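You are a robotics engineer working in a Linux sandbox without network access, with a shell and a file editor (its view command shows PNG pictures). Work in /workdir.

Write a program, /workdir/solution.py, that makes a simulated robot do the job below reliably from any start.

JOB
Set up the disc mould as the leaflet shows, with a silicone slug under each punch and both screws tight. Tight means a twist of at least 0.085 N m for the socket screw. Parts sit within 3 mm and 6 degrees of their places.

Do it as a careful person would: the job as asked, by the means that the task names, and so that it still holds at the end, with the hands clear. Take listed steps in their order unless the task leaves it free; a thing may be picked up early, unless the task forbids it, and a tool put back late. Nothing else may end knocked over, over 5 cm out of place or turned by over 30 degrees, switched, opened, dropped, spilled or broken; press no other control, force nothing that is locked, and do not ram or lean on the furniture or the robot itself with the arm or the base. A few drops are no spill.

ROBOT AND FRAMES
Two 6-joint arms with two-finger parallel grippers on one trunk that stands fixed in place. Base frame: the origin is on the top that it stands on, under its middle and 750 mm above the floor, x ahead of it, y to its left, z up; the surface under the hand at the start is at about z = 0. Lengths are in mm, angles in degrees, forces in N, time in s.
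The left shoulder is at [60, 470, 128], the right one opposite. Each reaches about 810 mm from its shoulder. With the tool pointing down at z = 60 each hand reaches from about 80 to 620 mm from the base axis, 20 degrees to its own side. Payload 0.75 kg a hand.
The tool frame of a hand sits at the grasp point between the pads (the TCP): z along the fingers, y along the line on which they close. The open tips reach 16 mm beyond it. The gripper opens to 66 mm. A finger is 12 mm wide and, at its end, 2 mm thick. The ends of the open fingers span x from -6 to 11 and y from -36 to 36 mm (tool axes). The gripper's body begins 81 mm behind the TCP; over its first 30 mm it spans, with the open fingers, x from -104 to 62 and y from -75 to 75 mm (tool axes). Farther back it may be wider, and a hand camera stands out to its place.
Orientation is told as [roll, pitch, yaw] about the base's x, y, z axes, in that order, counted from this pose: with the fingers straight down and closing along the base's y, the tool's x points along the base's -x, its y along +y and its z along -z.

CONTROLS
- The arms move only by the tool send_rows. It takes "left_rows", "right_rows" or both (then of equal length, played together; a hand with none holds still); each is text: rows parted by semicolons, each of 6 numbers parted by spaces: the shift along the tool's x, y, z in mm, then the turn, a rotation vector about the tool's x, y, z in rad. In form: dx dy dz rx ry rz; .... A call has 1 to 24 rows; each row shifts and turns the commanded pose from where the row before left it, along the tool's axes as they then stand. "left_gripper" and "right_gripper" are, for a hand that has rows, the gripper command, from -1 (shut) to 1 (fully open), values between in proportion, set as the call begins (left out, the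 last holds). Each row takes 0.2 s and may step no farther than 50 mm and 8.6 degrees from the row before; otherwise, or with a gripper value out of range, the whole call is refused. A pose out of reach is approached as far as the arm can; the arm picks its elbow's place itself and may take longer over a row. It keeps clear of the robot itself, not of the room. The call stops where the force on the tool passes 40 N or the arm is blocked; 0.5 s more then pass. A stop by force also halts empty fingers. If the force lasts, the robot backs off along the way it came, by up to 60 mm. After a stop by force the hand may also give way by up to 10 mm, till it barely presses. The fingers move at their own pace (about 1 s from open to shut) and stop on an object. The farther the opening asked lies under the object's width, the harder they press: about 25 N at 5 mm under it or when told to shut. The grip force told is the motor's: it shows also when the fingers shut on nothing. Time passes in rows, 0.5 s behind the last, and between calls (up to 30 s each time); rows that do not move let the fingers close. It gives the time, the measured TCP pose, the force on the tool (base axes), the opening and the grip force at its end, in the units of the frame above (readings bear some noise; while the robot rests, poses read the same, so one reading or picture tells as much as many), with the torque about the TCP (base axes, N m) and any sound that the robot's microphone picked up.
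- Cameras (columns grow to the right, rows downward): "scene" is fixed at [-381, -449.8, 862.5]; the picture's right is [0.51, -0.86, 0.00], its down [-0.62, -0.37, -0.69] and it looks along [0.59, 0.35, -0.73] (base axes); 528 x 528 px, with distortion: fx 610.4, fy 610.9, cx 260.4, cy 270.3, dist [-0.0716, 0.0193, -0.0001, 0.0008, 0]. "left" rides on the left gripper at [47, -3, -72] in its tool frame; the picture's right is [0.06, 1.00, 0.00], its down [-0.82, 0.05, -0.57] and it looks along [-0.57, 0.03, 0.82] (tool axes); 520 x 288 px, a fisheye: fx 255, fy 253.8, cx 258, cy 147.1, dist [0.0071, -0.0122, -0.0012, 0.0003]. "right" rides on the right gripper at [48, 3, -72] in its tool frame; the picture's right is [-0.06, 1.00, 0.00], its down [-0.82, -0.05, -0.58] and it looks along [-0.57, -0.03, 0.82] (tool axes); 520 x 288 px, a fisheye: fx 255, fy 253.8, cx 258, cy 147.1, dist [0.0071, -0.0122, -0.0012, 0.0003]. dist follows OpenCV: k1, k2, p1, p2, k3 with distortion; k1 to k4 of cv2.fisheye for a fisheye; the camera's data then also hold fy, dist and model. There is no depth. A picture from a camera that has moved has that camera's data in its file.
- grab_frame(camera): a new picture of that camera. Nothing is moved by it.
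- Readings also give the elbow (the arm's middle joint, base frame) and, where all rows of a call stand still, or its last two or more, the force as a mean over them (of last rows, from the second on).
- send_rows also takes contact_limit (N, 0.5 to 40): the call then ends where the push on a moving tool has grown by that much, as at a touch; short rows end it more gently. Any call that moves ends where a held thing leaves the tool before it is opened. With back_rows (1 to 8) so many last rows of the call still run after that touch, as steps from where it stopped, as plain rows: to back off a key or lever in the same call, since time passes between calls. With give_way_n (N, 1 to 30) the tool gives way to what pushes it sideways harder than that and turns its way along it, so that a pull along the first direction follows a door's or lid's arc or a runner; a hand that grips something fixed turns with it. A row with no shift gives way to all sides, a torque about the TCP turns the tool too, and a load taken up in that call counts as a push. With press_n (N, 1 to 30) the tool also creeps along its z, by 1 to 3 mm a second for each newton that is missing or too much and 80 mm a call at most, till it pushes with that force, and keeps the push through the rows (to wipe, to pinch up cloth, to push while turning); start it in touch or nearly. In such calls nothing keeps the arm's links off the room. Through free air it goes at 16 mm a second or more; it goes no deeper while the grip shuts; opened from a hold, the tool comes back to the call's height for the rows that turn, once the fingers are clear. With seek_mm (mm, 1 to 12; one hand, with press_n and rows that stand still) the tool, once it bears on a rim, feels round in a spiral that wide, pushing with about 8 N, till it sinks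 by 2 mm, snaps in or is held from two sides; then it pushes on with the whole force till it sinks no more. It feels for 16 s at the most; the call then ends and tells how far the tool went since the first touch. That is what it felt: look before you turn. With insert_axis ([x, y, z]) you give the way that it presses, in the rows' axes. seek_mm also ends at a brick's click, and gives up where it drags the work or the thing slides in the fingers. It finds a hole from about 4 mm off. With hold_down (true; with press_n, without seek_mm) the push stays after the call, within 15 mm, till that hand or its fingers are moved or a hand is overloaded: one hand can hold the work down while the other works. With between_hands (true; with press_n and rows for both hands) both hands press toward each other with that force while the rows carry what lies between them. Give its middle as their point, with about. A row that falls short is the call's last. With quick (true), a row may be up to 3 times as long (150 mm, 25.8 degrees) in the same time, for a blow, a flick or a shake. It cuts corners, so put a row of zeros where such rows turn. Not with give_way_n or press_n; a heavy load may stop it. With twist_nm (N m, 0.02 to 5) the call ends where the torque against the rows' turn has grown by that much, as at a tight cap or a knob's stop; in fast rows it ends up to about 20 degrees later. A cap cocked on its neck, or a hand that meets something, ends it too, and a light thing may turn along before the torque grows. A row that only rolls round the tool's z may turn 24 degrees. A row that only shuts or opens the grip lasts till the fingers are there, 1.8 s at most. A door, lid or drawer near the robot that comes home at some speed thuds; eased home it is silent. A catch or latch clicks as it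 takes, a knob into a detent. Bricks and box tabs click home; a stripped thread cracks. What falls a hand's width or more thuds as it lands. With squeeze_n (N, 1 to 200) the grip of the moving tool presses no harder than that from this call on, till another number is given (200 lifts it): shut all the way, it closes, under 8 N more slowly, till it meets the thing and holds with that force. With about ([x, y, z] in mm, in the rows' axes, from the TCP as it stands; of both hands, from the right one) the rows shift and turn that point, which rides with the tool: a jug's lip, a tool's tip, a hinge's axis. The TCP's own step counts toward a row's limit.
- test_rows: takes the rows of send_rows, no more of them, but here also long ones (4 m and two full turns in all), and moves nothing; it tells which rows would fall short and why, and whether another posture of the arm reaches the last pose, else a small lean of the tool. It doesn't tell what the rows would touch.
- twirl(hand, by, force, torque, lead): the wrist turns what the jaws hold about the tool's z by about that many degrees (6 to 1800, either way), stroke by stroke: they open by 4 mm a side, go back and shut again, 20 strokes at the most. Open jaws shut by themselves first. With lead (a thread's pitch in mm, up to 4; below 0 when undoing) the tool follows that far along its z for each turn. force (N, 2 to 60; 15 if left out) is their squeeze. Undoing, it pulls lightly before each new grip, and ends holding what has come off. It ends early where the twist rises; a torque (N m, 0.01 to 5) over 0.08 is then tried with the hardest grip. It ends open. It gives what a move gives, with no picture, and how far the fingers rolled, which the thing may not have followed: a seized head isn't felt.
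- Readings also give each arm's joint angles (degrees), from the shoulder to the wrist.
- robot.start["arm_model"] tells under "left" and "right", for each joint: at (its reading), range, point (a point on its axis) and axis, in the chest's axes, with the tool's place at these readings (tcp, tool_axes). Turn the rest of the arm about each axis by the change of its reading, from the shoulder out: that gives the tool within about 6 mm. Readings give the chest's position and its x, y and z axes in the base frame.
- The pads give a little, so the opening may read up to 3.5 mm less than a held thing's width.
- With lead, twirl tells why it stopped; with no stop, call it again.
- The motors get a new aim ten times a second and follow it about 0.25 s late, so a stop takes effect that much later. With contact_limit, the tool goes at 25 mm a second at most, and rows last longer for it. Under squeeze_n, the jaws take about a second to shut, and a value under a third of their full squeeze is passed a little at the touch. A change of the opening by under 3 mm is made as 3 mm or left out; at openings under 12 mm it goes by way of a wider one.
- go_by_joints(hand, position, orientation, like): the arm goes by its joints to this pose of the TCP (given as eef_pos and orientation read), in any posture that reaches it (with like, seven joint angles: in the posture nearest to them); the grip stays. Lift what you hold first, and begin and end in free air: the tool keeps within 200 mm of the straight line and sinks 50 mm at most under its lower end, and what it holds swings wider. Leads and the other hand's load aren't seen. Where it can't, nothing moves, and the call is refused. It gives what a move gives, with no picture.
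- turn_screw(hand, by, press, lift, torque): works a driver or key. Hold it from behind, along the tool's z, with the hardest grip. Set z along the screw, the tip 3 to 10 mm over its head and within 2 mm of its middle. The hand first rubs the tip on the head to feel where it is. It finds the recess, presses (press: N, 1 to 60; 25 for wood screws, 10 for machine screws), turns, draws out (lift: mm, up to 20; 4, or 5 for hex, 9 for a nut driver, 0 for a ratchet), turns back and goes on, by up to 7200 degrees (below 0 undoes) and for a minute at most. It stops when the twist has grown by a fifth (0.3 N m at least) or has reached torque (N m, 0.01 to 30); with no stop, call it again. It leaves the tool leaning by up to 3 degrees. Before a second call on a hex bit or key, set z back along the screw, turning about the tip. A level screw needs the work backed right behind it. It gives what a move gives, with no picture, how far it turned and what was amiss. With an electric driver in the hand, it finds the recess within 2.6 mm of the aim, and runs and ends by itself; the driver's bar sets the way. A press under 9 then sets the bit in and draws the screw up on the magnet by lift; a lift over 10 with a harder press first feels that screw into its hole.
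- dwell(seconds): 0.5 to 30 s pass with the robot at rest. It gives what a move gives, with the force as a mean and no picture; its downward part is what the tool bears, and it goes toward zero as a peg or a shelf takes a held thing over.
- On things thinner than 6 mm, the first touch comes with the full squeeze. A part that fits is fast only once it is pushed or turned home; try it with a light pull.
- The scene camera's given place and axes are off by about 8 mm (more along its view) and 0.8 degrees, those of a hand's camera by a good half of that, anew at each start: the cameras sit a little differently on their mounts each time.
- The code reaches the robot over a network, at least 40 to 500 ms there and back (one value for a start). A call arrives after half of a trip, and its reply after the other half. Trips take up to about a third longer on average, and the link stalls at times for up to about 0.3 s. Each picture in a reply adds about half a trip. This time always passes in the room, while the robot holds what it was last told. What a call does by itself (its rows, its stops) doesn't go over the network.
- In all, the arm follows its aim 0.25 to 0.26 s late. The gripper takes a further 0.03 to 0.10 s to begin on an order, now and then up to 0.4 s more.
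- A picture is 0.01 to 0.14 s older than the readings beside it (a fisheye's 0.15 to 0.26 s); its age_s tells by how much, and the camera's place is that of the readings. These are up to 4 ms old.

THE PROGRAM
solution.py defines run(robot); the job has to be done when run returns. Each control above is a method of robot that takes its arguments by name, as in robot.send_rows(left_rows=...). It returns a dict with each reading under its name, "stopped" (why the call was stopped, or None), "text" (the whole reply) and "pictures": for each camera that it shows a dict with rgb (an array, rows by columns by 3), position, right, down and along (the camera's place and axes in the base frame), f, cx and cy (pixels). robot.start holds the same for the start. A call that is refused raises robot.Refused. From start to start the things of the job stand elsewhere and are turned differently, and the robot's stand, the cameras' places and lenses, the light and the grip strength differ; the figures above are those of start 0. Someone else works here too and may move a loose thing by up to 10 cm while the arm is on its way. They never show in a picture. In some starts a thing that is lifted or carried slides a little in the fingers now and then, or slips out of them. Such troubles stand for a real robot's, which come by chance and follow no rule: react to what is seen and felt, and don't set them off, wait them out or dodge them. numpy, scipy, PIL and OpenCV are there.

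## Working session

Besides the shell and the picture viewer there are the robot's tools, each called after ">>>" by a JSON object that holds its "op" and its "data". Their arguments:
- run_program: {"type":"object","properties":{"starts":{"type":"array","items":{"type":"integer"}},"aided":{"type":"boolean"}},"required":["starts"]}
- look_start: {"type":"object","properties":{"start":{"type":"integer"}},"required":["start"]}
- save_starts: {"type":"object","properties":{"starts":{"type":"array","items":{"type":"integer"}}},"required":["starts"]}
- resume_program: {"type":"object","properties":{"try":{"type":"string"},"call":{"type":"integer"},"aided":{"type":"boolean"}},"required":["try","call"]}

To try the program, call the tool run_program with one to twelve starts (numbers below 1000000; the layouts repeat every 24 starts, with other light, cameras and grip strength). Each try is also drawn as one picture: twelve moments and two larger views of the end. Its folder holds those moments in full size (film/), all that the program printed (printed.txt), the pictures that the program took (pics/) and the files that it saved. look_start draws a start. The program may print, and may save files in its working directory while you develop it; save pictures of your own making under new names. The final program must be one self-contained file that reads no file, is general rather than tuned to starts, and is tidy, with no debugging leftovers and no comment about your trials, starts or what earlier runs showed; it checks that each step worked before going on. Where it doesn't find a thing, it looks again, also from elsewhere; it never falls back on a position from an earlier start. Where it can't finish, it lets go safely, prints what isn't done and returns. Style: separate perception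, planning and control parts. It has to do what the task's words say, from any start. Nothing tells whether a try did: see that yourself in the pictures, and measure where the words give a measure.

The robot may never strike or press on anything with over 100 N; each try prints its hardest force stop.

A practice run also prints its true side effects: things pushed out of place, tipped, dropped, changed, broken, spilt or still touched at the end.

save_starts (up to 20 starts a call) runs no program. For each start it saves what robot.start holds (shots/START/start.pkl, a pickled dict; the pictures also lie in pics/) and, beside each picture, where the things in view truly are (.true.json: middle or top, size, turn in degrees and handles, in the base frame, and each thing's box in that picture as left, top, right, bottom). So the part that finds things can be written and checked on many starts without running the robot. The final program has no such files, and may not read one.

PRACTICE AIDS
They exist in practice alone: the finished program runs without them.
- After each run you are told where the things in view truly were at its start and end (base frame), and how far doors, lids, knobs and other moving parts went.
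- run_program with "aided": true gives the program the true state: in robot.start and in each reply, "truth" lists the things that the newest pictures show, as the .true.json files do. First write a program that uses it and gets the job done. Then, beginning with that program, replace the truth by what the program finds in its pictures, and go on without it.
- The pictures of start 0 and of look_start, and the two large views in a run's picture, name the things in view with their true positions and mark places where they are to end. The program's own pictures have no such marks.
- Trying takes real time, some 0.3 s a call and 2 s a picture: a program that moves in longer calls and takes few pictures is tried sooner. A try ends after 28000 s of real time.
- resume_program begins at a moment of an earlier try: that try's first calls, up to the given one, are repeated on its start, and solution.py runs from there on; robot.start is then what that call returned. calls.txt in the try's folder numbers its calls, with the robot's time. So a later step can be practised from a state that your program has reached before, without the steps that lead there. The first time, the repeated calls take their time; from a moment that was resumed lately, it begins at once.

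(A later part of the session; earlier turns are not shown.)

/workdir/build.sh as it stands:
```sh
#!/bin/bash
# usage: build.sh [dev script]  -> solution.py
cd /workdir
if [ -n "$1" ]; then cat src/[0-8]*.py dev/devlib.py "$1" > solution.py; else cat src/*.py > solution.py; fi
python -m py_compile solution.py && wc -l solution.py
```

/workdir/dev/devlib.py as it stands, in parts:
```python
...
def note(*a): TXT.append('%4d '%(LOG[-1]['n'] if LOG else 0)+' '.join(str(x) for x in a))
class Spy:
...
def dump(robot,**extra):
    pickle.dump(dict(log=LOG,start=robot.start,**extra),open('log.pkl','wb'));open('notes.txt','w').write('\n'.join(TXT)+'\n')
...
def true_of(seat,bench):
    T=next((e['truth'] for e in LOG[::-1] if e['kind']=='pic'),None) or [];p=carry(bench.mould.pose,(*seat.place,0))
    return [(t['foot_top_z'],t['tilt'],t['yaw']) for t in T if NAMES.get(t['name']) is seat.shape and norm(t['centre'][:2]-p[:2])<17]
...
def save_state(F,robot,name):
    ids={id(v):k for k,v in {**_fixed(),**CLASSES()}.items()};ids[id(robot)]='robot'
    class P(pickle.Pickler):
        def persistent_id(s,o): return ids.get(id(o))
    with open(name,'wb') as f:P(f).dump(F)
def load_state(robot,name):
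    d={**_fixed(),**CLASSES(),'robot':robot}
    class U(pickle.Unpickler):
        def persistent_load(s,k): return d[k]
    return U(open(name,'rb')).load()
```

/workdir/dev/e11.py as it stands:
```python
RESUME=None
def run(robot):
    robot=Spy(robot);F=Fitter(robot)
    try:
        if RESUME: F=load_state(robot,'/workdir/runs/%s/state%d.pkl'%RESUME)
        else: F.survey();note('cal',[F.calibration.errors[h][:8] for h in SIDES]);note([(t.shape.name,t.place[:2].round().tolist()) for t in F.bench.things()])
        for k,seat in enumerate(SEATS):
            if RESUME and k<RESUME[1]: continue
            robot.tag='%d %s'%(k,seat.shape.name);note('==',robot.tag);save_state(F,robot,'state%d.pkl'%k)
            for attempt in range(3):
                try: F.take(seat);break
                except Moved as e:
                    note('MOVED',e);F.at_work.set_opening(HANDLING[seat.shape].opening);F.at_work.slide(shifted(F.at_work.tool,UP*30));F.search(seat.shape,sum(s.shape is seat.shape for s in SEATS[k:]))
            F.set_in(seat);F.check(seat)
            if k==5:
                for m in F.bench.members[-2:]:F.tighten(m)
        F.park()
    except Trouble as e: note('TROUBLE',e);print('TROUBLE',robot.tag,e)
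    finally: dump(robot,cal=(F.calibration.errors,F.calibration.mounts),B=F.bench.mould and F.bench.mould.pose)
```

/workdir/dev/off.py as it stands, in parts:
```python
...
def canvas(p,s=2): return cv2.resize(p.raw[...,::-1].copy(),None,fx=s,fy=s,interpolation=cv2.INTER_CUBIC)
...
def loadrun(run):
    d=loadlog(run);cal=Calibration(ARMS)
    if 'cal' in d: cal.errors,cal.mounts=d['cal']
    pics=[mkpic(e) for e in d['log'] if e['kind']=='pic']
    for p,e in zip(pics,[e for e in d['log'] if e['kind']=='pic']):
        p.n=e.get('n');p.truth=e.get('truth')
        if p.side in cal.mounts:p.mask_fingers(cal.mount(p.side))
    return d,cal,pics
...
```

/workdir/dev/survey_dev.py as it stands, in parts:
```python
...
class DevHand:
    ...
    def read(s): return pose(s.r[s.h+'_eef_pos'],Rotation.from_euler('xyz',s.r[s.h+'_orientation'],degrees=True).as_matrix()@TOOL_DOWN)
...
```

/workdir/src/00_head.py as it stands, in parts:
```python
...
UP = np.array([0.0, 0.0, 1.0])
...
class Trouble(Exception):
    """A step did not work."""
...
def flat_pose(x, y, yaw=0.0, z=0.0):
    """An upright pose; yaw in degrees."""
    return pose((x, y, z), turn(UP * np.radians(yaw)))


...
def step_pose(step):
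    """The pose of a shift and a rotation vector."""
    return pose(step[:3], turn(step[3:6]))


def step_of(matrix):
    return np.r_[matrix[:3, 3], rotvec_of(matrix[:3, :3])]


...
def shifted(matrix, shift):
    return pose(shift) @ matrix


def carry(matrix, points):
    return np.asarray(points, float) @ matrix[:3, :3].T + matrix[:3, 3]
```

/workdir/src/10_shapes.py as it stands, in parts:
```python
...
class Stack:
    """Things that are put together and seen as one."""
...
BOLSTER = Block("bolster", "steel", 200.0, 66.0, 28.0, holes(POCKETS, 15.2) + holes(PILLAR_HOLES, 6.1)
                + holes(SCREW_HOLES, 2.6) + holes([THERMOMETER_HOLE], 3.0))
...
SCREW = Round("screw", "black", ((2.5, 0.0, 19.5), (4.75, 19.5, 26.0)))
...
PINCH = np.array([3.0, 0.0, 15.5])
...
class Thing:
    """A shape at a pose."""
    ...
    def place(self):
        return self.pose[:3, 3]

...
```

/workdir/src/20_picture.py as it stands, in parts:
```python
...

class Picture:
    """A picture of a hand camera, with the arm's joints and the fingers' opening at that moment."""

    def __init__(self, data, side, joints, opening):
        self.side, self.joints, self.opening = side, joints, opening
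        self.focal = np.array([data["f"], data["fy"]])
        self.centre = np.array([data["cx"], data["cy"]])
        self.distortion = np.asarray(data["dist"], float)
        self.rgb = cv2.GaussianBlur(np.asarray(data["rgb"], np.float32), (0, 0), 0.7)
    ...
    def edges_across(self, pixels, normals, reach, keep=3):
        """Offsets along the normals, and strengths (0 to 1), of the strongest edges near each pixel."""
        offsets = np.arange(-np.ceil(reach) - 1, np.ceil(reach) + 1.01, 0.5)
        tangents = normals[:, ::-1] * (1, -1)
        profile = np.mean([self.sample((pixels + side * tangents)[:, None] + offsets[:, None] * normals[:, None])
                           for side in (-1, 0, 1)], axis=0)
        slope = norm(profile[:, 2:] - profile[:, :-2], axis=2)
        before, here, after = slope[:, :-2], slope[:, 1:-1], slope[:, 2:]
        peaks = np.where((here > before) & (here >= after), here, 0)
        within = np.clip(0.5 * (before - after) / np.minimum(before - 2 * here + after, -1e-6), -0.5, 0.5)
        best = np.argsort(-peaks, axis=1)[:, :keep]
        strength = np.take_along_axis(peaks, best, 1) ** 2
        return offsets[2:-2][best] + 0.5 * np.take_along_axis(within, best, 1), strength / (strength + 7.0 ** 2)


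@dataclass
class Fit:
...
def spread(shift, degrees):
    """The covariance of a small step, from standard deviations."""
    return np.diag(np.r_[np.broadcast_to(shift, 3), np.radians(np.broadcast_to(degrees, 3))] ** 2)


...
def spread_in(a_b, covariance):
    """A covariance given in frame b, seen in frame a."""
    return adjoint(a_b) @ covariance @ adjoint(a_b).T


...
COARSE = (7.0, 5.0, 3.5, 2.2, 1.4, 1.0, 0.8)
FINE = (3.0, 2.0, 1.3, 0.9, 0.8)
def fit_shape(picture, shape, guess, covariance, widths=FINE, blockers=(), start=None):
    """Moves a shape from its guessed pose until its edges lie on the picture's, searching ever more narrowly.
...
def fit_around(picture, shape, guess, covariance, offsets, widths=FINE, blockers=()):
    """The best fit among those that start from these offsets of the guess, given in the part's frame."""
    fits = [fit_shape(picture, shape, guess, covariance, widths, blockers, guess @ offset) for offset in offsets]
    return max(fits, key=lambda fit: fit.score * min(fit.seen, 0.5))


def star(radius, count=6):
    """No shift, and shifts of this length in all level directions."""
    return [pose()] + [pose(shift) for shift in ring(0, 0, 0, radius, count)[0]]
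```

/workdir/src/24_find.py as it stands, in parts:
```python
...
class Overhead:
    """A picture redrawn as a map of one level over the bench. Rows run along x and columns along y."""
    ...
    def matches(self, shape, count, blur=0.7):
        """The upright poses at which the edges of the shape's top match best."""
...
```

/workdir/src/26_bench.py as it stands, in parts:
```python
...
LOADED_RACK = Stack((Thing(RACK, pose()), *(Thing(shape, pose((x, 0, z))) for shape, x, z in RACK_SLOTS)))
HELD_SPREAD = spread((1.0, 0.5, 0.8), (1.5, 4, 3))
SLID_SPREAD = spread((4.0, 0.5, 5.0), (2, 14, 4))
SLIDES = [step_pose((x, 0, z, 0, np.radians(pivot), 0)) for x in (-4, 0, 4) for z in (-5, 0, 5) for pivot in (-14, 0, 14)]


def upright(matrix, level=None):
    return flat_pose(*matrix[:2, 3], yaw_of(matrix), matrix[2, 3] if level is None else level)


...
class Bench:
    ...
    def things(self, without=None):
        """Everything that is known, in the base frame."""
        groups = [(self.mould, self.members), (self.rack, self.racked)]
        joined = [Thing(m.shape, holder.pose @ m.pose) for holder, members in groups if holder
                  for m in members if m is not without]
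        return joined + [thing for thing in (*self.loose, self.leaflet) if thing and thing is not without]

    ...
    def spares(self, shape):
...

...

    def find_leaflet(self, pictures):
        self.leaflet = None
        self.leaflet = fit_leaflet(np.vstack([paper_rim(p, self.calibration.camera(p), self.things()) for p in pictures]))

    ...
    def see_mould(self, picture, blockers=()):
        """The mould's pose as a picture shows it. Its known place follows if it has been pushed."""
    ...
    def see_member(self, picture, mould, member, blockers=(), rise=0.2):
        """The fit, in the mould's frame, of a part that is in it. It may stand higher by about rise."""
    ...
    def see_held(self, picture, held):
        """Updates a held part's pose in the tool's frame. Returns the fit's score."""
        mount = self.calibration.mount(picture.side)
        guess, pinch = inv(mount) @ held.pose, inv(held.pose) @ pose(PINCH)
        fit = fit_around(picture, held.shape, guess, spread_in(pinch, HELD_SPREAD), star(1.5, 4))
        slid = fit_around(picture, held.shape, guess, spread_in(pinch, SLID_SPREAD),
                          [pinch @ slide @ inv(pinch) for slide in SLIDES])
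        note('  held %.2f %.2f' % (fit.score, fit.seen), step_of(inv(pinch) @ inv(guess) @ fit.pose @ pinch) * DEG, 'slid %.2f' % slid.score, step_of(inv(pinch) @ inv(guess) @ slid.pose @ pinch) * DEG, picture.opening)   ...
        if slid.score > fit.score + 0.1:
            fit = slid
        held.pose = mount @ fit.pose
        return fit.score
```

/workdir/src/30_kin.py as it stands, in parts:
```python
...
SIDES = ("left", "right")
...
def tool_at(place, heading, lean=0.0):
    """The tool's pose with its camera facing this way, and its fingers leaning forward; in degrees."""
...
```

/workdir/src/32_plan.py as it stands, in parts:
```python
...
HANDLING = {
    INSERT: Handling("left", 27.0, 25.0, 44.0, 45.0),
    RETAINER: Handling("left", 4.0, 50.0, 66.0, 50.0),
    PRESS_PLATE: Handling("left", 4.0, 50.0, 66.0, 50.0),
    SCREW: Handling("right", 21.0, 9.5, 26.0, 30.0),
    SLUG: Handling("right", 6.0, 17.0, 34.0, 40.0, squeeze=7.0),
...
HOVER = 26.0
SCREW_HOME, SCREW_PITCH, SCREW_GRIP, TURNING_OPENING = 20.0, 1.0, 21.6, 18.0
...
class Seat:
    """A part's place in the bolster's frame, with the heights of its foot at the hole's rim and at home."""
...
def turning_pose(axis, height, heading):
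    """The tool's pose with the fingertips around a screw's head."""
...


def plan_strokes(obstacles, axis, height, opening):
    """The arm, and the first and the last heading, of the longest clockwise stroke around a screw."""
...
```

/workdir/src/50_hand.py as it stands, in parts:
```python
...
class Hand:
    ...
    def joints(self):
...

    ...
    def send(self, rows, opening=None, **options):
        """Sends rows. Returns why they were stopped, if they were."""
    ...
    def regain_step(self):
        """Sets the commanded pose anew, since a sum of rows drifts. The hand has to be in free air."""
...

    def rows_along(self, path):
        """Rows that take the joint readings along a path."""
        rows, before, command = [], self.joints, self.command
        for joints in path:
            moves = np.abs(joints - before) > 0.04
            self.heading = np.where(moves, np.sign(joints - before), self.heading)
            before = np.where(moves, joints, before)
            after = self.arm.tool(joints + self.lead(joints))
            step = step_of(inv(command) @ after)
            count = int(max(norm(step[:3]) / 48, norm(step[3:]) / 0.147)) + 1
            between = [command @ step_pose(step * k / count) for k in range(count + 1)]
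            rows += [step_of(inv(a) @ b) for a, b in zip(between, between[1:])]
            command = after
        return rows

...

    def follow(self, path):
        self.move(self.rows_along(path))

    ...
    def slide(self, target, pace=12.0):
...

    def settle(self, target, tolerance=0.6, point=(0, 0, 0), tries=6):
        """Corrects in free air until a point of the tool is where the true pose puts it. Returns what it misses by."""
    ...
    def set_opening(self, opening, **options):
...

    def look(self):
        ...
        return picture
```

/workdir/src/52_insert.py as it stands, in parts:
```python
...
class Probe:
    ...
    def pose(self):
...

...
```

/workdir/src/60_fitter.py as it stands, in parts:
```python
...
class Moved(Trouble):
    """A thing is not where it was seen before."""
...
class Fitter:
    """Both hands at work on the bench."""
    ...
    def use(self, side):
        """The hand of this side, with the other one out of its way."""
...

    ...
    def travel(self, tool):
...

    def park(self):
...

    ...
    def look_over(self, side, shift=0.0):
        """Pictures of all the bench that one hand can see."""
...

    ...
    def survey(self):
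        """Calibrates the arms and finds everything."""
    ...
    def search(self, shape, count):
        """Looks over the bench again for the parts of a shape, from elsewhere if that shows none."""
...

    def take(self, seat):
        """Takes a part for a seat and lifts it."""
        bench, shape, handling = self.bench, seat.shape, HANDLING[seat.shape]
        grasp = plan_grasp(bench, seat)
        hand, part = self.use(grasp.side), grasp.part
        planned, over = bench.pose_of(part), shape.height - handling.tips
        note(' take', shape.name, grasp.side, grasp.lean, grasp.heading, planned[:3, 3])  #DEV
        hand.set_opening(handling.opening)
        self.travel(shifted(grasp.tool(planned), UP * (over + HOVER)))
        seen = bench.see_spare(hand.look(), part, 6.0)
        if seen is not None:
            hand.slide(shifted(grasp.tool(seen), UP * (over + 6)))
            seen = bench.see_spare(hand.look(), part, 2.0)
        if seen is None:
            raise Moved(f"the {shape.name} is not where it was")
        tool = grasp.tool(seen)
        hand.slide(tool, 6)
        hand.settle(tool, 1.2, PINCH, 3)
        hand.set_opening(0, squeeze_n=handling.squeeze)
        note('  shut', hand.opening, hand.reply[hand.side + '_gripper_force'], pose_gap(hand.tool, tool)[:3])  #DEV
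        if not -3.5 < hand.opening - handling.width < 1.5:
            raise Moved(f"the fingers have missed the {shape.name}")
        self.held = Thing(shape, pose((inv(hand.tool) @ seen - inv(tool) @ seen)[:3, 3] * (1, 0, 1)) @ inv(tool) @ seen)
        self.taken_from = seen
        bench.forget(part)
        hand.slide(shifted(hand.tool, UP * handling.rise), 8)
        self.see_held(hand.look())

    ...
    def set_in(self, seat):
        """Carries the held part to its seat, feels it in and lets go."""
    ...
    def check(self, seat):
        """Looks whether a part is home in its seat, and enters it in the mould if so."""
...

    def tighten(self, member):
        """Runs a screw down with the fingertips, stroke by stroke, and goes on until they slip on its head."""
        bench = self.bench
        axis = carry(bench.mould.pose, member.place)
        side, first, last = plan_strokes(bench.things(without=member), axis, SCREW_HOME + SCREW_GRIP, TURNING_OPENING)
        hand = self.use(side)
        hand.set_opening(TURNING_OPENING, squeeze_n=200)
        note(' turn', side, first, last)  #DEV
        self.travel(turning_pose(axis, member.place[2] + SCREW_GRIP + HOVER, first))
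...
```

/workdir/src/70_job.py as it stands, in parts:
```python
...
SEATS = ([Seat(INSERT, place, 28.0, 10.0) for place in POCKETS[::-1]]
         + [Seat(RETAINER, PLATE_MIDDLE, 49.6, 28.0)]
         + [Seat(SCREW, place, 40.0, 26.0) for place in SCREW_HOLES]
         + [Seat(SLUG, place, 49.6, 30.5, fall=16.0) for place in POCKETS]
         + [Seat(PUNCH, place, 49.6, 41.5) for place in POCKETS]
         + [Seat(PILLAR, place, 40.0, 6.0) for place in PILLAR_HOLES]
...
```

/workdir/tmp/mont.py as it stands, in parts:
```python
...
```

```bash
cd /workdir && ls -ld --time-style=full-iso runs/* | awk '{print $7,$9}' | cut -c1-8,19- | tr '\n' ';'; echo; ls runs/022_start0 | head -30; ls runs/022_start0/pics | wc -l; ls -l --time-style=full-iso runs/022_start0/state*.pkl runs/022_start0/notes.txt | awk '{print $7,$9}'; head -5 runs/022_start0/calls.txt | cut -c1-200; ls -l --time-style=full-iso runs/022_start0/pics | awk '{print $7,$9}' | grep png | awk 'NR%4==1' | cut -c1-8,19- | tr '\n' ';'
```

```text
01:55:26 runs/003_start0;01:59:18 runs/004_start0;01:59:16 runs/004_start1;01:59:25 runs/004_start5;01:59:10 runs/004_start8;02:05:43 runs/005_start5;02:09:03 runs/006_start0;02:08:59 runs/006_start10;02:09:12 runs/006_start12;02:09:07 runs/006_start15;02:09:02 runs/006_start19;02:09:10 runs/006_start2;02:09:14 runs/006_start22;02:09:13 runs/006_start6;02:24:16 runs/007_start0;02:29:09 runs/008_start0;02:33:26 runs/009_start0;02:38:34 runs/010_start0;02:45:43 runs/011_start0;02:56:16 runs/012_start0;03:11:07 runs/013_start0;03:27:13 runs/014_start0;03:31:36 runs/015_start0;03:34:13 runs/016_start0;03:34:07 runs/016_start7;03:46:30 runs/017_start0;03:51:47 runs/018_start0;04:18:27 runs/019_start0;04:25:10 runs/020_start0;04:28:51 runs/021_start0;04:59:44 runs/022_start0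;
calls.txt
film
film.png
log.pkl
notes.txt
pics
printed.txt
solution.py
state0.pkl
state1.pkl
state2.pkl
state3.pkl
state4.pkl
state5.pkl
146
04:59:26.347288476 runs/022_start0/notes.txt
04:31:56.103485442 runs/022_start0/state0.pkl
04:32:58.351488418 runs/022_start0/state1.pkl
04:33:47.028937366 runs/022_start0/state2.pkl
04:34:56.504392693 runs/022_start0/state3.pkl
04:35:50.747528711 runs/022_start0/state4.pkl
04:36:49.601380260 runs/022_start0/state5.pkl
1 0.9 s go_by_joints
2 3.3 s send_rows
3 4.2 s go_by_joints
4 6.6 s send_rows
5 7.7 s go_by_joints
00:00:00 000_left.png;00:00:00 012_left.png;00:00:00 026_left.png;00:00:00 043_right.png;00:00:00 057_right.png;00:00:00 072_right.png;00:00:00 089_left.png;00:00:00 103_left.png;00:00:00 132_left.png;00:00:00 149_left.png;00:00:00 179_left.png;00:00:00 196_left.png;00:00:00 233_left.png;00:00:00 266_right.png;00:00:00 279_right.png;00:00:00 307_right.png;00:00:00 347_right.png;00:00:00 438_left.png;00:00:00 672_right.png;
```

```bash
cd /workdir && sed -n '/== 4/,/peck 1/p' runs/022_start0/notes.txt | grep -v '     gap' | cut -c1-200; cat > tmp/v1.py <<'E'
exec(open('/workdir/dev/off.py').read())
d,cal,pics=loadrun(sys.argv[1]);ns=list(map(int,sys.argv[2].split(',')))
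ims=[]
for p in pics:
    if p.n in ns:
        im=canvas(p,3)[60*3:230*3,170*3:350*3].copy();cv2.putText(im,str(p.n),(5,20),0,.7,(0,255,255),2);ims.append(im)
while len(ims)%3: ims.append(ims[0]*0)
cv2.imwrite('/workdir/tmp/v.png',np.vstack([np.hstack(ims[i:i+3]) for i in range(0,len(ims),3)]))
E
python - <<'E'
import pickle
d=pickle.load(open('/workdir/runs/022_start0/log.pkl','rb'))
for e in d['log']:
    if e['kind']=='pic' and 220<e['n']<350: print(e['n'],e['r']['right_finger_gap'],[(t['centre'],t['tilt']) for t in e['truth'] if t['name']=='socket screw'])
E
```

```text
 229 == 4 screw
 231  take screw right 0 60.0 [ 248.98 -222.47   13.  ]
 235   group rack 0.88 0.30 [ 0.86  0.77  0.17  0.13 -0.12  0.06]
 235   spare screw 0.84 0.69 [-0.06  0.14 -0.2 ]
 237   spare screw 0.80 0.67 [-0.27 -0.2   0.03]
 240   shut 8.5 24.7 [ 0.45  0.66 -0.13]
 242   held 0.71 0.62 [-0.1   0.12  0.05  0.17  0.29  0.08] slid 0.79 [0.63 0.11 0.08 1.38 8.95 0.15] 8.5
 245   held 0.81 0.62 [-0.06  0.04 -0.04  0.14 -0.07  0.02] slid 0.85 [ -5.87   0.06   7.41   0.1  -23.01   0.07] 8.5
 245   group bolster 0.78 0.53 [-0.88  1.23 -1.53 -0.41 -0.03  0.03]
 245   target 0.93 0.26 [0.19 0.01 0.05]
 247   held 0.80 0.62 [ 0.03  0.02 -0.04  0.06  0.83  0.01] slid 0.90 [ -5.86   0.1    7.37   0.13 -22.95   0.1 ] 8.5
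 247   group bolster 0.81 0.47 [-0.84  1.05 -1.83 -0.65 -0.06  0.14]
 247   target 0.87 0.23 [0.14 0.06 0.12]
 247   peck 0 [-0.08  1.95 10.35 -0.53  0.18  0.09]
 260      sunk 4.3 lag 5.7
 260   sunk to 29.3
 263   group bolster 0.75 0.51 [-0.68  1.34 -2.   -0.51  0.03 -0.07]
 263   check 0.88 0.69 [ 0.15  0.1  -0.46 -0.23  0.41 -0.  ] [([26.0, 52.0], 0, -70.0)]
 263 == 5 screw
 263  take screw right 0 60.0 [ 251.05 -265.29   13.17]
 267   group rack 0.85 0.32 [ 0.24 -0.95  0.22  0.04  0.01 -0.01]
 267   spare screw 0.85 0.69 [ 0.02  0.19 -0.24]
 269   spare screw 0.81 0.67 [ 0.19  0.41 -0.08]
 272   shut 8.5 25.4 [ 0.24 -0.25 -0.91]
 274   held 0.82 0.63 [ 0.12  0.07  0.12 -0.36 -0.82 -0.  ] slid 0.83 [-0.11  0.07  0.66 -0.38 -0.76 -0.  ] 8.5
 277   held 0.76 0.57 [ 1.47 -0.05  0.28 -0.13 -4.56 -0.01] slid 0.80 [ 2.9  -0.05 -2.56 -0.11 -5.73 -0.01] 8.5
 277   group bolster 0.80 0.49 [-0.82  0.07 -0.47 -0.25 -0.44 -0.06]
 277   target 0.96 0.29 [-0.3   0.04 -0.01]
 279   held 0.55 0.59 [ 0.62 -0.04 -0.06 -0.24  3.89 -0.15] slid 0.68 [ 0.31 -0.03 -2.81 -0.96  8.19 -0.43] 8.5
 279   group bolster 0.79 0.37 [-0.72  0.1  -0.4  -0.14 -0.44 -0.01]
 279   target 0.96 0.23 [-0.31  0.13  0.01]
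 279   peck 0 [-1.67 -3.45 10.72 -7.15  4.29  0.03]
 302   held 0.69 0.62 [-0.1  -0.13 -0.25  0.26  5.9  -0.3 ] slid 0.70 [ 0.73 -0.12 -2.07  0.21  5.34 -0.32] 8.5
 302   group bolster 0.76 0.36 [-0.9   0.32 -0.4  -0.18 -0.39 -0.07]
 302   target 0.94 0.23 [-0.25  0.06  0.01]
 302   peck 1 [ -0.56  -1.42   1.31 -13.09   7.16   0.18]
229 66.0 [([253.0, -222.0, 26.0], 0)]
235 25.8 [([253.0, -222.0, 26.0], 0)]
237 25.8 [([253.0, -222.0, 26.0], 0)]
242 8.5 [([251.0, -224.0, 56.0], 1)]
245 8.5 [([146.0, 26.0, 79.0], 0)]
247 8.5 [([147.0, 28.0, 62.0], 0)]
263 17.3 [([148.0, 26.0, 39.0], 0)]
267 26.5 [([148.0, 26.0, 39.0], 0)]
269 26.5 [([148.0, 26.0, 39.0], 0)]
274 8.5 [([148.0, 26.0, 39.0], 0)]
277 8.5 [([148.0, 26.0, 39.0], 0)]
279 8.5 [([148.0, 26.0, 39.0], 0)]
302 8.5 [([148.0, 26.0, 39.0], 0)]
312 8.5 [([148.0, 26.0, 39.0], 0)]
326 8.5 [([148.0, 26.0, 39.0], 0)]
345 17.3 [([148.0, 26.0, 39.0], 0)]
```

```bash
cd /workdir && python tmp/v1.py 022_start0 247,274,277,279,302,326
```

```text
(no output)
```

View /workdir/tmp/v.png

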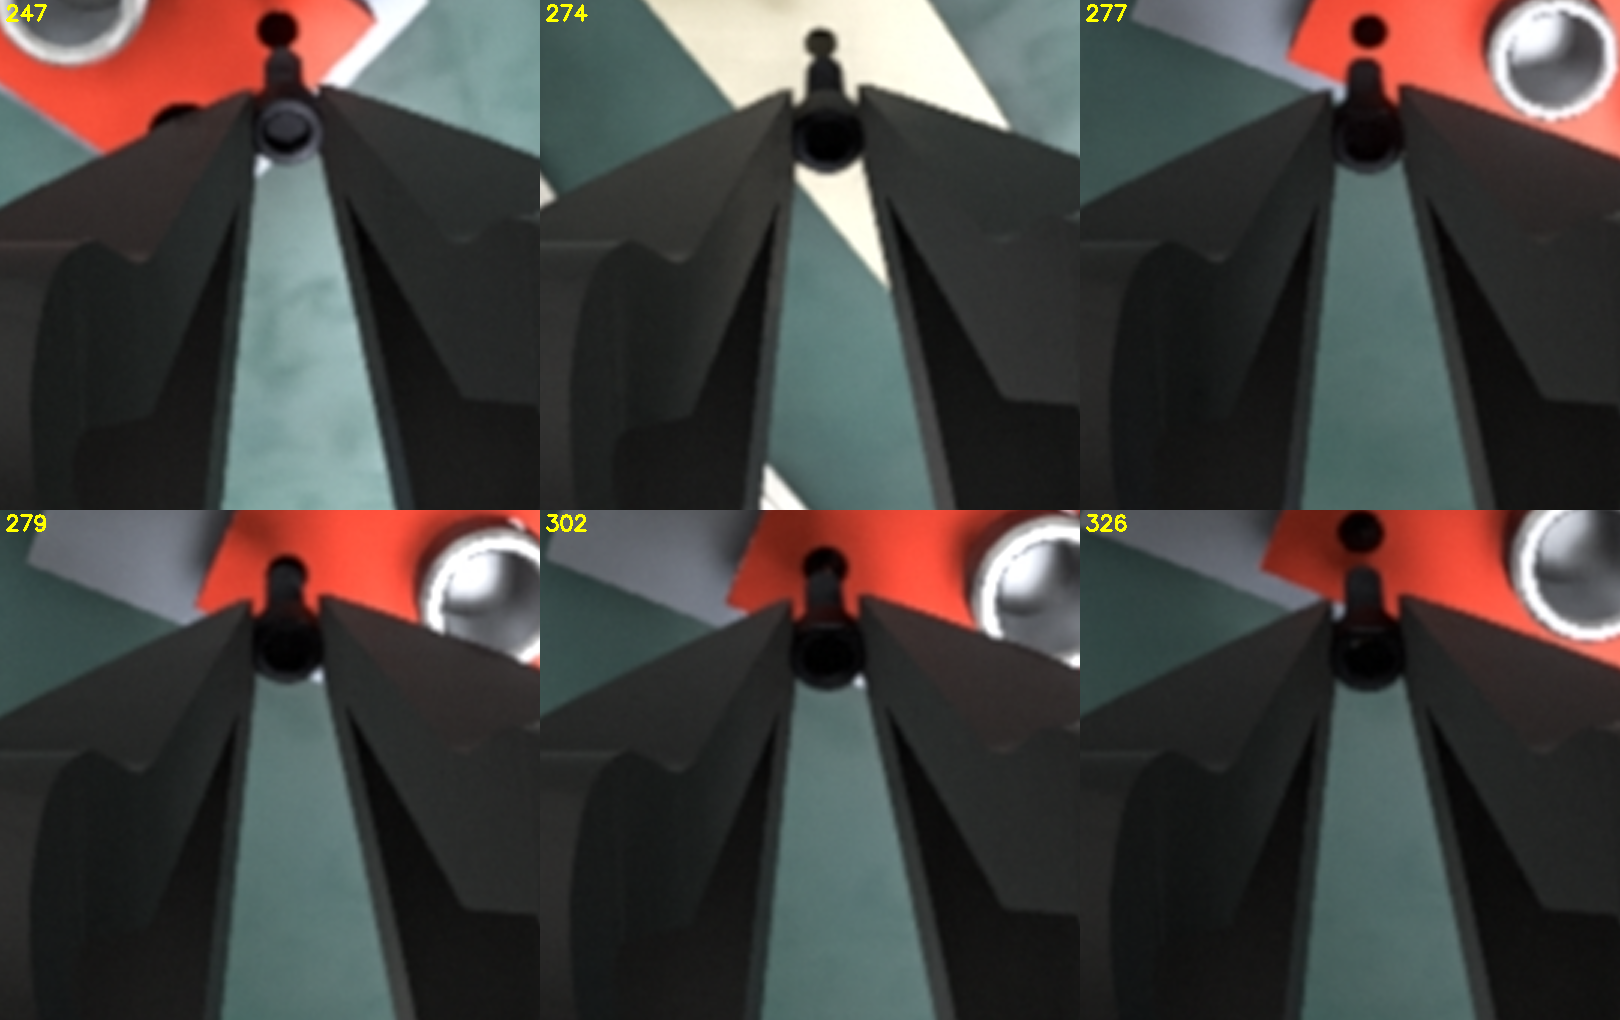

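```bash
cd /workdir
cat > tmp/h1.py <<'E'
exec(open('/workdir/dev/off.py').read())
import dataclasses
d,cal,pics=loadrun('022_start0')
P={p.n:p for p in pics}
mount=cal.mount('right')
H0=inv(tool_at((0,0,21),0)@pose(-PINCH))
DEG=np.array([1,1,1,57.3,57.3,57.3])
SLIDES=[step_pose((x,0,z,0,np.radians(pv),0)) for x in(-3,0,3) for z in(-4,0,4) for pv in(-10,0,10)]
src=open('/workdir/src/20_picture.py').read()
for contrast in (7.0,14.0,22.0):
  exec(src.replace('7.0 ** 2','%f ** 2'%contrast).split('@dataclass')[0].replace('class Picture','class P2'));Picture.edges_across=P2.edges_across
  for shape in (SCREW,dataclasses.replace(SCREW,bore=2.8)):
    print(contrast,shape.bore)
    for n in (242,245,247,274,277,279,302,312,326):
        p=P[n];guess=inv(mount)@H0;pinch=inv(H0)@pose(PINCH)
        f=fit_shape(p,shape,guess,spread_in(pinch,spread((.7,.3,.7),(.7,1.5,1))),FINE[1:])
        s=fit_around(p,shape,guess,spread_in(pinch,spread((2.0,.4,3.0),(1,6,2))),[pinch@x@inv(pinch) for x in SLIDES])
        print('  ',n,'%.2f'%f.score,(mount@f.pose-H0)[:3,3],'%.2f'%s.score,(mount@s.pose-H0)[:3,3],(step_of(inv(pinch)@inv(guess)@s.pose@pinch)*DEG)[[0,2,4]])
E
python tmp/h1.py
```

```text
7.0 0.0
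   242 0.74 [0.96 0.07 0.37] 0.78 [ 4.72 -0.31  0.25] [1.38 0.52 9.17]
   245 0.82 [0.85 0.08 0.28] 0.84 [0.91 0.09 0.19] [0.86 0.19 0.14]
   247 0.79 [1.09 0.07 0.26] 0.81 [1.21 0.07 0.18] [0.87 0.19 0.91]
   274 0.82 [-0.42  0.16 -0.1 ] 0.85 [-0.45  0.18 -0.25] [-0.16 -0.24 -0.79]
   277 0.73 [-0.43  0.14 -0.16] 0.78 [-0.16  0.17 -1.22] [ 1.99 -1.11 -5.87]
   279 0.59 [ 0.12 -0.1  -0.13] 0.67 [ 2.17  0.39 -1.68] [ 0.91 -1.64  3.43]
   302 0.62 [-0.63  0.   -0.57] 0.72 [-0.56  0.08 -0.83] [-0.83 -0.83  0.73]
   312 0.68 [-0.78  0.02 -0.58] 0.69 [-0.47  0.   -1.3 ] [-0.69 -1.3   0.59]
   326 0.58 [-0.04 -0.04  0.07] 0.71 [ 0.67 -0.01 -2.24] [-0.15 -2.22  2.24]
7.0 2.8
   242 0.52 [0.99 0.06 0.27] 0.55 [ 5.18 -0.3  -1.23] [ 2.02 -0.99  8.65]
   245 0.74 [0.92 0.1  0.03] 0.76 [ 1.44  0.08 -1.46] [ 1.58 -1.46 -0.4 ]
   247 0.75 [1.07 0.06 0.06] 0.77 [ 1.69  0.02 -1.35] [ 1.58 -1.35  0.3 ]
   274 0.62 [-0.42  0.15 -0.31] 0.64 [ 0.02  0.18 -1.72] [ 0.5  -1.72 -1.33]
   277 0.59 [-0.38  0.14 -0.45] 0.62 [ 0.56  0.16 -3.23] [ 1.21 -3.22 -1.79]
   279 0.46 [ 0.17 -0.06 -0.42] 0.52 [ 2.78  0.41 -3.52] [ 1.67 -3.48  3.03]
   302 0.47 [-0.59 -0.02 -0.76] 0.50 [ 5.    0.14 -5.82] [ 2.39 -5.66  7.14]
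   312 0.47 [-0.74 -0.02 -0.69] 0.49 [-0.08  0.01 -2.57] [ 0.12 -2.57 -0.53]
   326 0.51 [ 0.03 -0.02 -0.93] 0.54 [ 0.77 -0.05 -2.46] [-0.14 -2.43  2.5 ]
14.0 0.0
   242 0.64 [0.96 0.07 0.37] 0.70 [ 4.69 -0.31  0.35] [1.31 0.63 9.25]
   245 0.74 [0.87 0.08 0.28] 0.74 [0.97 0.08 0.03] [0.93 0.03 0.1 ]
   247 0.70 [1.11 0.07 0.25] 0.70 [1.29 0.06 0.08] [0.93 0.09 1.  ]
   274 0.74 [-0.42  0.16 -0.1 ] 0.75 [-0.44  0.18 -0.3 ] [-0.13 -0.29 -0.85]
   277 0.68 [-0.44  0.14 -0.15] 0.71 [-0.22  0.17 -1.03] [ 1.88 -0.92 -5.75]
   279 0.50 [ 0.97 -0.02 -0.17] 0.60 [ 2.22  0.4  -1.81] [ 1.   -1.78  3.34]
   302 0.48 [-0.64 -0.   -0.57] 0.57 [ 4.2   0.13 -3.31] [ 0.87 -3.04  9.12]
   312 0.53 [-0.76  0.01 -0.59] 0.54 [-0.44  0.01 -1.43] [-0.6  -1.43  0.44]
   326 0.44 [-0.04 -0.04  0.09] 0.59 [ 0.65 -0.01 -2.17] [-0.19 -2.15  2.28]
14.0 2.8
   242 0.39 [0.97 0.06 0.3 ] 0.45 [ 5.92 -0.3  -3.27] [ 1.25 -2.74 12.84]
   245 0.63 [0.89 0.06 0.04] 0.64 [ 1.38  0.04 -1.31] [ 1.52 -1.31 -0.38]
   247 0.64 [1.09 0.06 0.07] 0.66 [ 1.71  0.   -1.33] [ 1.6  -1.32  0.29]
   274 0.48 [-0.42  0.14 -0.24] 0.50 [-0.04  0.18 -1.49] [ 0.39 -1.49 -1.19]
   277 0.49 [-0.38  0.14 -0.38] 0.49 [ 0.36  0.16 -2.59] [ 0.87 -2.58 -1.4 ]
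   279 0.34 [ 0.16 -0.07 -0.36] 0.41 [ 3.62  0.45 -5.76] [ 1.24 -5.63  6.5 ]
   302 0.31 [-0.61 -0.03 -0.66] 0.37 [2.34 0.15 2.05] [ 4.41  2.15 -5.66]
   312 0.30 [-0.76 -0.02 -0.66] 0.34 [ 0.83  0.   -4.97] [-0.53 -4.93  3.71]
   326 0.35 [ 0.01 -0.02 -0.88] 0.39 [ 1.92 -0.04 -5.69] [-0.11 -5.59  5.55]
22.0 0.0
   242 0.55 [0.97 0.07 0.37] 0.64 [ 4.72 -0.31  0.27] [1.38 0.54 9.14]
   245 0.65 [0.86 0.08 0.27] 0.66 [0.93 0.09 0.18] [0.88 0.18 0.13]
   247 0.59 [1.09 0.07 0.25] 0.59 [1.32 0.06 0.04] [0.95 0.05 1.01]
   274 0.66 [-0.38  0.16 -0.11] 0.68 [ 4.97  0.02 -2.21] [ 1.51 -1.93  9.49]
   277 0.62 [-0.44  0.14 -0.15] 0.63 [-0.14  0.16 -1.13] [ 0.29 -1.13 -1.18]
   279 0.47 [ 1.38  0.18 -0.22] 0.53 [ 2.13  0.33 -1.58] [ 0.86 -1.54  3.46]
   302 0.36 [-0.64  0.01 -0.57] 0.47 [ 4.2   0.13 -3.27] [ 0.83 -2.99  9.22]
   312 0.41 [-0.77  0.02 -0.59] 0.43 [ 6.9  -0.03 -4.13] [ 1.09 -3.31 16.05]
   326 0.33 [-0.01 -0.03  0.13] 0.48 [ 0.75 -0.01 -2.44] [-0.01 -2.43  2.08]
22.0 2.8
   242 0.31 [0.97 0.06 0.3 ] 0.40 [ 5.88 -0.3  -3.07] [ 1.13 -2.52 13.05]
   245 0.52 [0.89 0.07 0.05] 0.53 [ 1.4   0.05 -1.34] [ 1.55 -1.34 -0.4 ]
   247 0.53 [1.1  0.06 0.07] 0.55 [ 1.7   0.02 -1.32] [ 1.59 -1.32  0.29]
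   274 0.40 [-0.38  0.14 -0.24] 0.44 [ 4.91  0.   -1.94] [ 1.06 -1.59 10.56]
   277 0.40 [-0.39  0.14 -0.34] 0.40 [ 0.2   0.17 -2.07] [ 0.59 -2.07 -1.07]
   279 0.25 [ 0.04 -0.12 -0.29] 0.36 [ 3.49  0.44 -5.41] [ 1.03 -5.27  6.75]
   302 0.22 [-0.62 -0.02 -0.62] 0.34 [ 5.54  0.15 -7.15] [ 1.02 -6.66 12.44]
   312 0.22 [-0.75 -0.01 -0.64] 0.27 [ 0.74  0.01 -4.73] [-0.66 -4.68  3.81]
   326 0.24 [ 0.    0.01 -0.84] 0.30 [ 1.68 -0.05 -4.95] [-0.61 -4.83  6.26]
```

```bash
cd /workdir && python - <<'E'
def sub(path,a,b):
    s=open(path).read();assert a in s,(path,a);open(path,'w').write(s.replace(a,b))
B='src/26_bench.py'
sub(B,'''HELD_SPREAD = spread((1.0, 0.5, 0.8), (1.5, 4, 3))
SLID_SPREAD = spread((4.0, 0.5, 5.0), (2, 14, 4))
SLIDES = [step_pose((x, 0, z, 0, np.radians(pivot), 0)) for x in (-4, 0, 4) for z in (-5, 0, 5) for pivot in (-14, 0, 14)]
''','''HELD_SPREAD = spread((0.8, 0.3, 0.7), (0.8, 1.5, 1))
SLID_SPREAD = spread((3.0, 0.5, 4.0), (2, 8, 3))
SLIDES = [step_pose((x, 0, z, 0, np.radians(pivot), 0)) for x in (-3, 0, 3) for z in (-4, 0, 4) for pivot in (-10, 0, 10)]


@dataclass(eq=False)
class Held(Thing):
    """A thing in the tool's frame. Fits start from its anchor, so that their errors do not add up."""
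    anchor: np.ndarray
''')
sub(B,'''        guess, pinch = inv(mount) @ held.pose, inv(held.pose) @ pose(PINCH)
        fit = fit_around(picture, held.shape, guess, spread_in(pinch, HELD_SPREAD), star(1.5, 4))
''','''        guess, pinch = inv(mount) @ held.anchor, inv(held.anchor) @ pose(PINCH)
        fit = fit_shape(picture, held.shape, guess, spread_in(pinch, HELD_SPREAD), FINE[1:])
''')
sub(B,'''        if slid.score > fit.score + 0.1:
            fit = slid
''','''        if slid.score > fit.score + 0.18:
            fit, held.anchor = slid, mount @ slid.pose
''')
sub(B,'''    def find_leaflet(self''','''    def find_mould_again(self, pictures):
        """Finds the mould, with all that is in it, by its uppermost plate."""
        plate = [member for member in self.members if isinstance(member.shape, Block)][-1]
        whole, best = Stack(tuple(self.members)), (0.08, None)
        for picture in pictures:
            camera = self.calibration.camera(picture)
            for guess in Overhead(picture, camera, plate.place[2] + plate.shape.height, 2.5).matches(plate.shape, 2):
                for half in (0, 180):
                    fit = fit_around(picture, whole, inv(camera) @ guess @ flat_pose(0, 0, half) @ inv(plate.pose),
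                                     spread((4, 4, 2), (0.6, 0.6, 3)), [pose()], COARSE[1:])
                    best = max(best, (fit.seen * (fit.score - 0.6), camera @ fit.pose), key=lambda option: option[0])
        if best[1] is not None:
            self.mould = Thing(BOLSTER, upright(best[1], 0.0))
        return best[1] is not None

    def find_leaflet(self''')
H='src/50_hand.py'
sub(H,'''    def rows_along(self, path):''','''    def rows_along(self, path, stretch=1):''')
sub(H,'''norm(step[3:]) / 0.147)) + 1''','''norm(step[3:]) / 0.147) / stretch) + 1''')
sub(H,'''    def follow(self, path):
''','''    def spin(self, path, **options):
        """Follows a path of long rolls. Returns why it was stopped, if it was."""
        return self.send(self.rows_along(path, 3 if options.get("quick") else 1), **options)

    def follow(self, path):
''')
F='src/60_fitter.py'
sub(F,'''        self.held = Thing(shape, pose((inv(hand.tool) @ seen - inv(tool) @ seen)[:3, 3] * (1, 0, 1)) @ inv(tool) @ seen)
''','''        in_hand = pose((inv(hand.tool) @ seen - inv(tool) @ seen)[:3, 3] * (1, 0, 1)) @ inv(tool) @ seen
        self.held = Held(shape, in_hand, in_hand)
''')
sub(F,'''    def take(self, seat):''','''    def search_mould(self):
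        """Looks for the mould with an empty hand."""
        for side in [side for side in SIDES if not (self.held and side == self.at_work.side)]:
            held, self.holder = self.held, self.at_work
            self.park()
            self.held = None
            found = any(self.bench.find_mould_again(self.look_over(side, shift)) for shift in (0, 9))
            if held:
                self.use(self.holder.side)
                self.held = held
            if found:
                return
        raise Trouble("the mould is not in sight")

    def take(self, seat):''')
s=open(F).read()
i=s.index('    def tighten(self, member):')
s=s[:i]+'''    def see_screw(self, member):
        """The foot of a screw that stands in the mould, were it screwed right down to the bench."""
        picture = self.at_work.look()
        mould = self.bench.see_mould(picture)
        if mould is None:
            raise Moved("the mould is not where it was")
        fit = self.bench.see_member(picture, mould, member, rise=1.0)
        note('  screw %.2f %.2f' % (fit.score, fit.seen), fit.pose[:3, 3] - member.place, member.place[2], true_of(Seat(SCREW, member.place[:2], 0, 0), self.bench))  #DEV
        return carry(mould, fit.pose[:3, 3]) - UP * fit.pose[2, 3]

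    def stroke(self, member, foot, first, last, pace, **options):
        """Grips a screw's head, rolls clockwise, opens and rolls back. Returns why the roll was stopped, if it was."""
        hand = self.at_work
        count, start = int((first - last) / pace) + 1, member.place[2]
        end = max(start - SCREW_PITCH * (first - last) / 360, SCREW_HOME)
        tools = [turning_pose(foot, foot[2] + height + SCREW_GRIP, heading)
                 for height, heading in zip(np.linspace(start, end, count + 1), np.linspace(first, last, count + 1))]
        path = np.array([self.calibration.joints(hand.side, tool) for tool in tools])
        hand.slide(tools[0], 5)
        hand.settle(tools[0], 1.0, PINCH, 3)
        hand.set_opening(0)
        gripped = hand.opening, hand.reply[hand.side + '_gripper_force']  #DEV
        stopped = hand.spin(path[1:], **options)
        reached = np.abs(path[:, 5] - hand.joints[5]).argmin()
        note('  stroke', options, gripped, hand.opening, 'lag %.2f' % ((hand.arm.joints(hand.command) - hand.joints)[5] * hand.heading[5]), 'turned %.0f' % abs(hand.joints[5] - path[0, 5]), stopped and stopped[:90])  #DEV
        member.pose[2, 3] = start + (end - start) * reached / count
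        hand.set_opening(TURNING_OPENING)
        hand.spin(path[np.linspace(reached, 0, int(reached * pace / 16) + 2).round().astype(int)][1:], quick=True)
        return stopped

    def tighten(self, member):
        """Runs a screw down with the fingertips, stroke by stroke, and goes on until they slip on its head."""
        bench = self.bench
        axis = carry(bench.mould.pose, member.place)
        side, first, last = plan_strokes(bench.things(without=member), axis, SCREW_HOME + SCREW_GRIP, TURNING_OPENING)
        hand = self.use(side)
        hand.set_opening(TURNING_OPENING, squeeze_n=200)
        note(' turn', side, first, last)  #DEV
        self.travel(turning_pose(axis, member.place[2] + SCREW_GRIP + HOVER, first))

        def relook():
            hand.slide(turning_pose(axis, member.place[2] + SCREW_GRIP + 15, first), 8)
            hand.regain_step()
            return self.see_screw(member)
        foot = self.see_screw(member)
        for count in itertools.count(1):
            self.stroke(member, foot, first, last, 21, quick=True)
            if member.place[2] < SCREW_HOME + 0.1:
                break
            if count % 5 == 0:
                foot = relook()
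        foot = relook()
        for _ in range(5):
            if 'twist' in (self.stroke(member, foot, first, last, 8, twist_nm=0.07) or '') or self.at_work.reply is None:
                break
            if _ >= 1: break
        for twist in (0.085, 0.1, 0.12, 0.15):
            self.stroke(member, foot, first, first - 130, 6, twist_nm=twist)
        relook()
        hand.slide(shifted(hand.tool, UP * HOVER), 8)
'''
open(F,'w').write(s)
E
cat > dev/e11.py <<'E'
RESUME=None
def run(robot):
    import traceback
    robot=Spy(robot);F=Fitter(robot)
    def back(seat):
        h=F.at_work
        if h is None: return
        if F.held is None or h.opening<HANDLING[seat.shape].width-4:
            F.held=None;h.set_opening(HANDLING[seat.shape].width+10,squeeze_n=200)
        h.slide(shifted(h.tool,UP*35));h.look()
    try:
        if RESUME: F=load_state(robot,'/workdir/runs/%s/state%d.pkl'%RESUME)
        else: F.survey();note('cal',[F.calibration.errors[h][:8] for h in SIDES]);note([(t.shape.name[:4],t.place[:2].round().tolist()) for t in F.bench.things()])
        for k,seat in enumerate(SEATS):
            if RESUME and k<RESUME[1]: continue
            robot.tag='%d %s'%(k,seat.shape.name);note('==',robot.tag);save_state(F,robot,'state%d.pkl'%k)
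            count=sum(s.shape is seat.shape for s in SEATS[k:])
            for attempt in range(3):
                try:
                    if not F.held:
                        if attempt or not F.bench.spares(seat.shape): F.search(seat.shape,count)
                        F.take(seat)
                    elif attempt: F.search_mould()
                    F.set_in(seat);F.check(seat);break
                except Trouble as e:
                    note('TROUBLE',type(e).__name__,e);print(robot.tag,str(e)[:60]);back(seat)
                    if F.held and not isinstance(e,Moved): raise
            if k==5:
                for m in [m for m in F.bench.members if m.shape is SCREW]:
                    try: F.tighten(m)
                    except Trouble as e: note('TROUBLE',e);print('tighten',str(e)[:60]);back(seat)
            if k%3==2: dump(robot,cal=(F.calibration.errors,F.calibration.mounts))
        F.park()
    except Trouble as e: note('END',e);print('END',robot.tag,str(e)[:60])
    except Exception: note(traceback.format_exc());print('CRASH',robot.tag)
    finally: dump(robot,cal=(F.calibration.errors,F.calibration.mounts),B=F.bench.mould and F.bench.mould.pose)
E
python - <<'E'
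import pickle,glob
for r in ('013_start0','014_start0','015_start0'):
    try: d=pickle.load(open(f'/workdir/runs/{r}/log.pkl','rb'))
    except Exception as e: print(e);continue
    print({e['r']['stopped'] for e in d['log'] if e['kind']!='pic' and e['r'].get('stopped')})
E
./build.sh dev/e11.py
```

```text
set()
{'stopped in row 4 (right hand): the torque grew by the amount asked; the commanded pose is now the measured one', 'stopped in row 16 (right hand): the torque grew by the amount asked; the commanded pose is now the measured one', 'stopped in row 17 (right hand): the torque grew by the amount asked; the commanded pose is now the measured one'}
set()
1887 solution.py
```

```bash
cd /workdir && sed -i "s/if 'twist' in (self.stroke(member, foot, first, last, 8, twist_nm=0.07) or '') or self.at_work.reply is None:/if 'torque' in (self.stroke(member, foot, first, last, 8, twist_nm=0.07) or ''):/; /if _ >= 1: break/d" src/60_fitter.py && python - <<'E'
s=open('/workdir/src/60_fitter.py').read()
s=s.replace("""        for twist in (0.085, 0.1, 0.12, 0.15):
""","""        self.stroke(member, foot, first, last, 8)
        for twist in (0.085, 0.1, 0.12, 0.15):
""")
open('/workdir/src/60_fitter.py','w').write(s)
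E
./build.sh dev/e11.py; python -m pyflakes solution.py 2>&1 | head; python - <<'E'
# crude undefined-name check
import ast,builtins,symtable
src=open('/workdir/solution.py').read();g={}
exec(compile(src,'s','exec'),g)
def walk(t):
    for s in t.get_symbols():
        if s.is_global() and s.is_referenced() and s.get_name() not in g and not hasattr(builtins,s.get_name()): print('undefined',s.get_name(),t.get_name())
    for c in t.get_children(): walk(c)
walk(symtable.symtable(src,'s','exec'))
E
```

```text
1887 solution.py
python3.13: No module named pyflakes
undefined x top
undefined z top
undefined pivot top
undefined y top
undefined waist top
undefined place top
```

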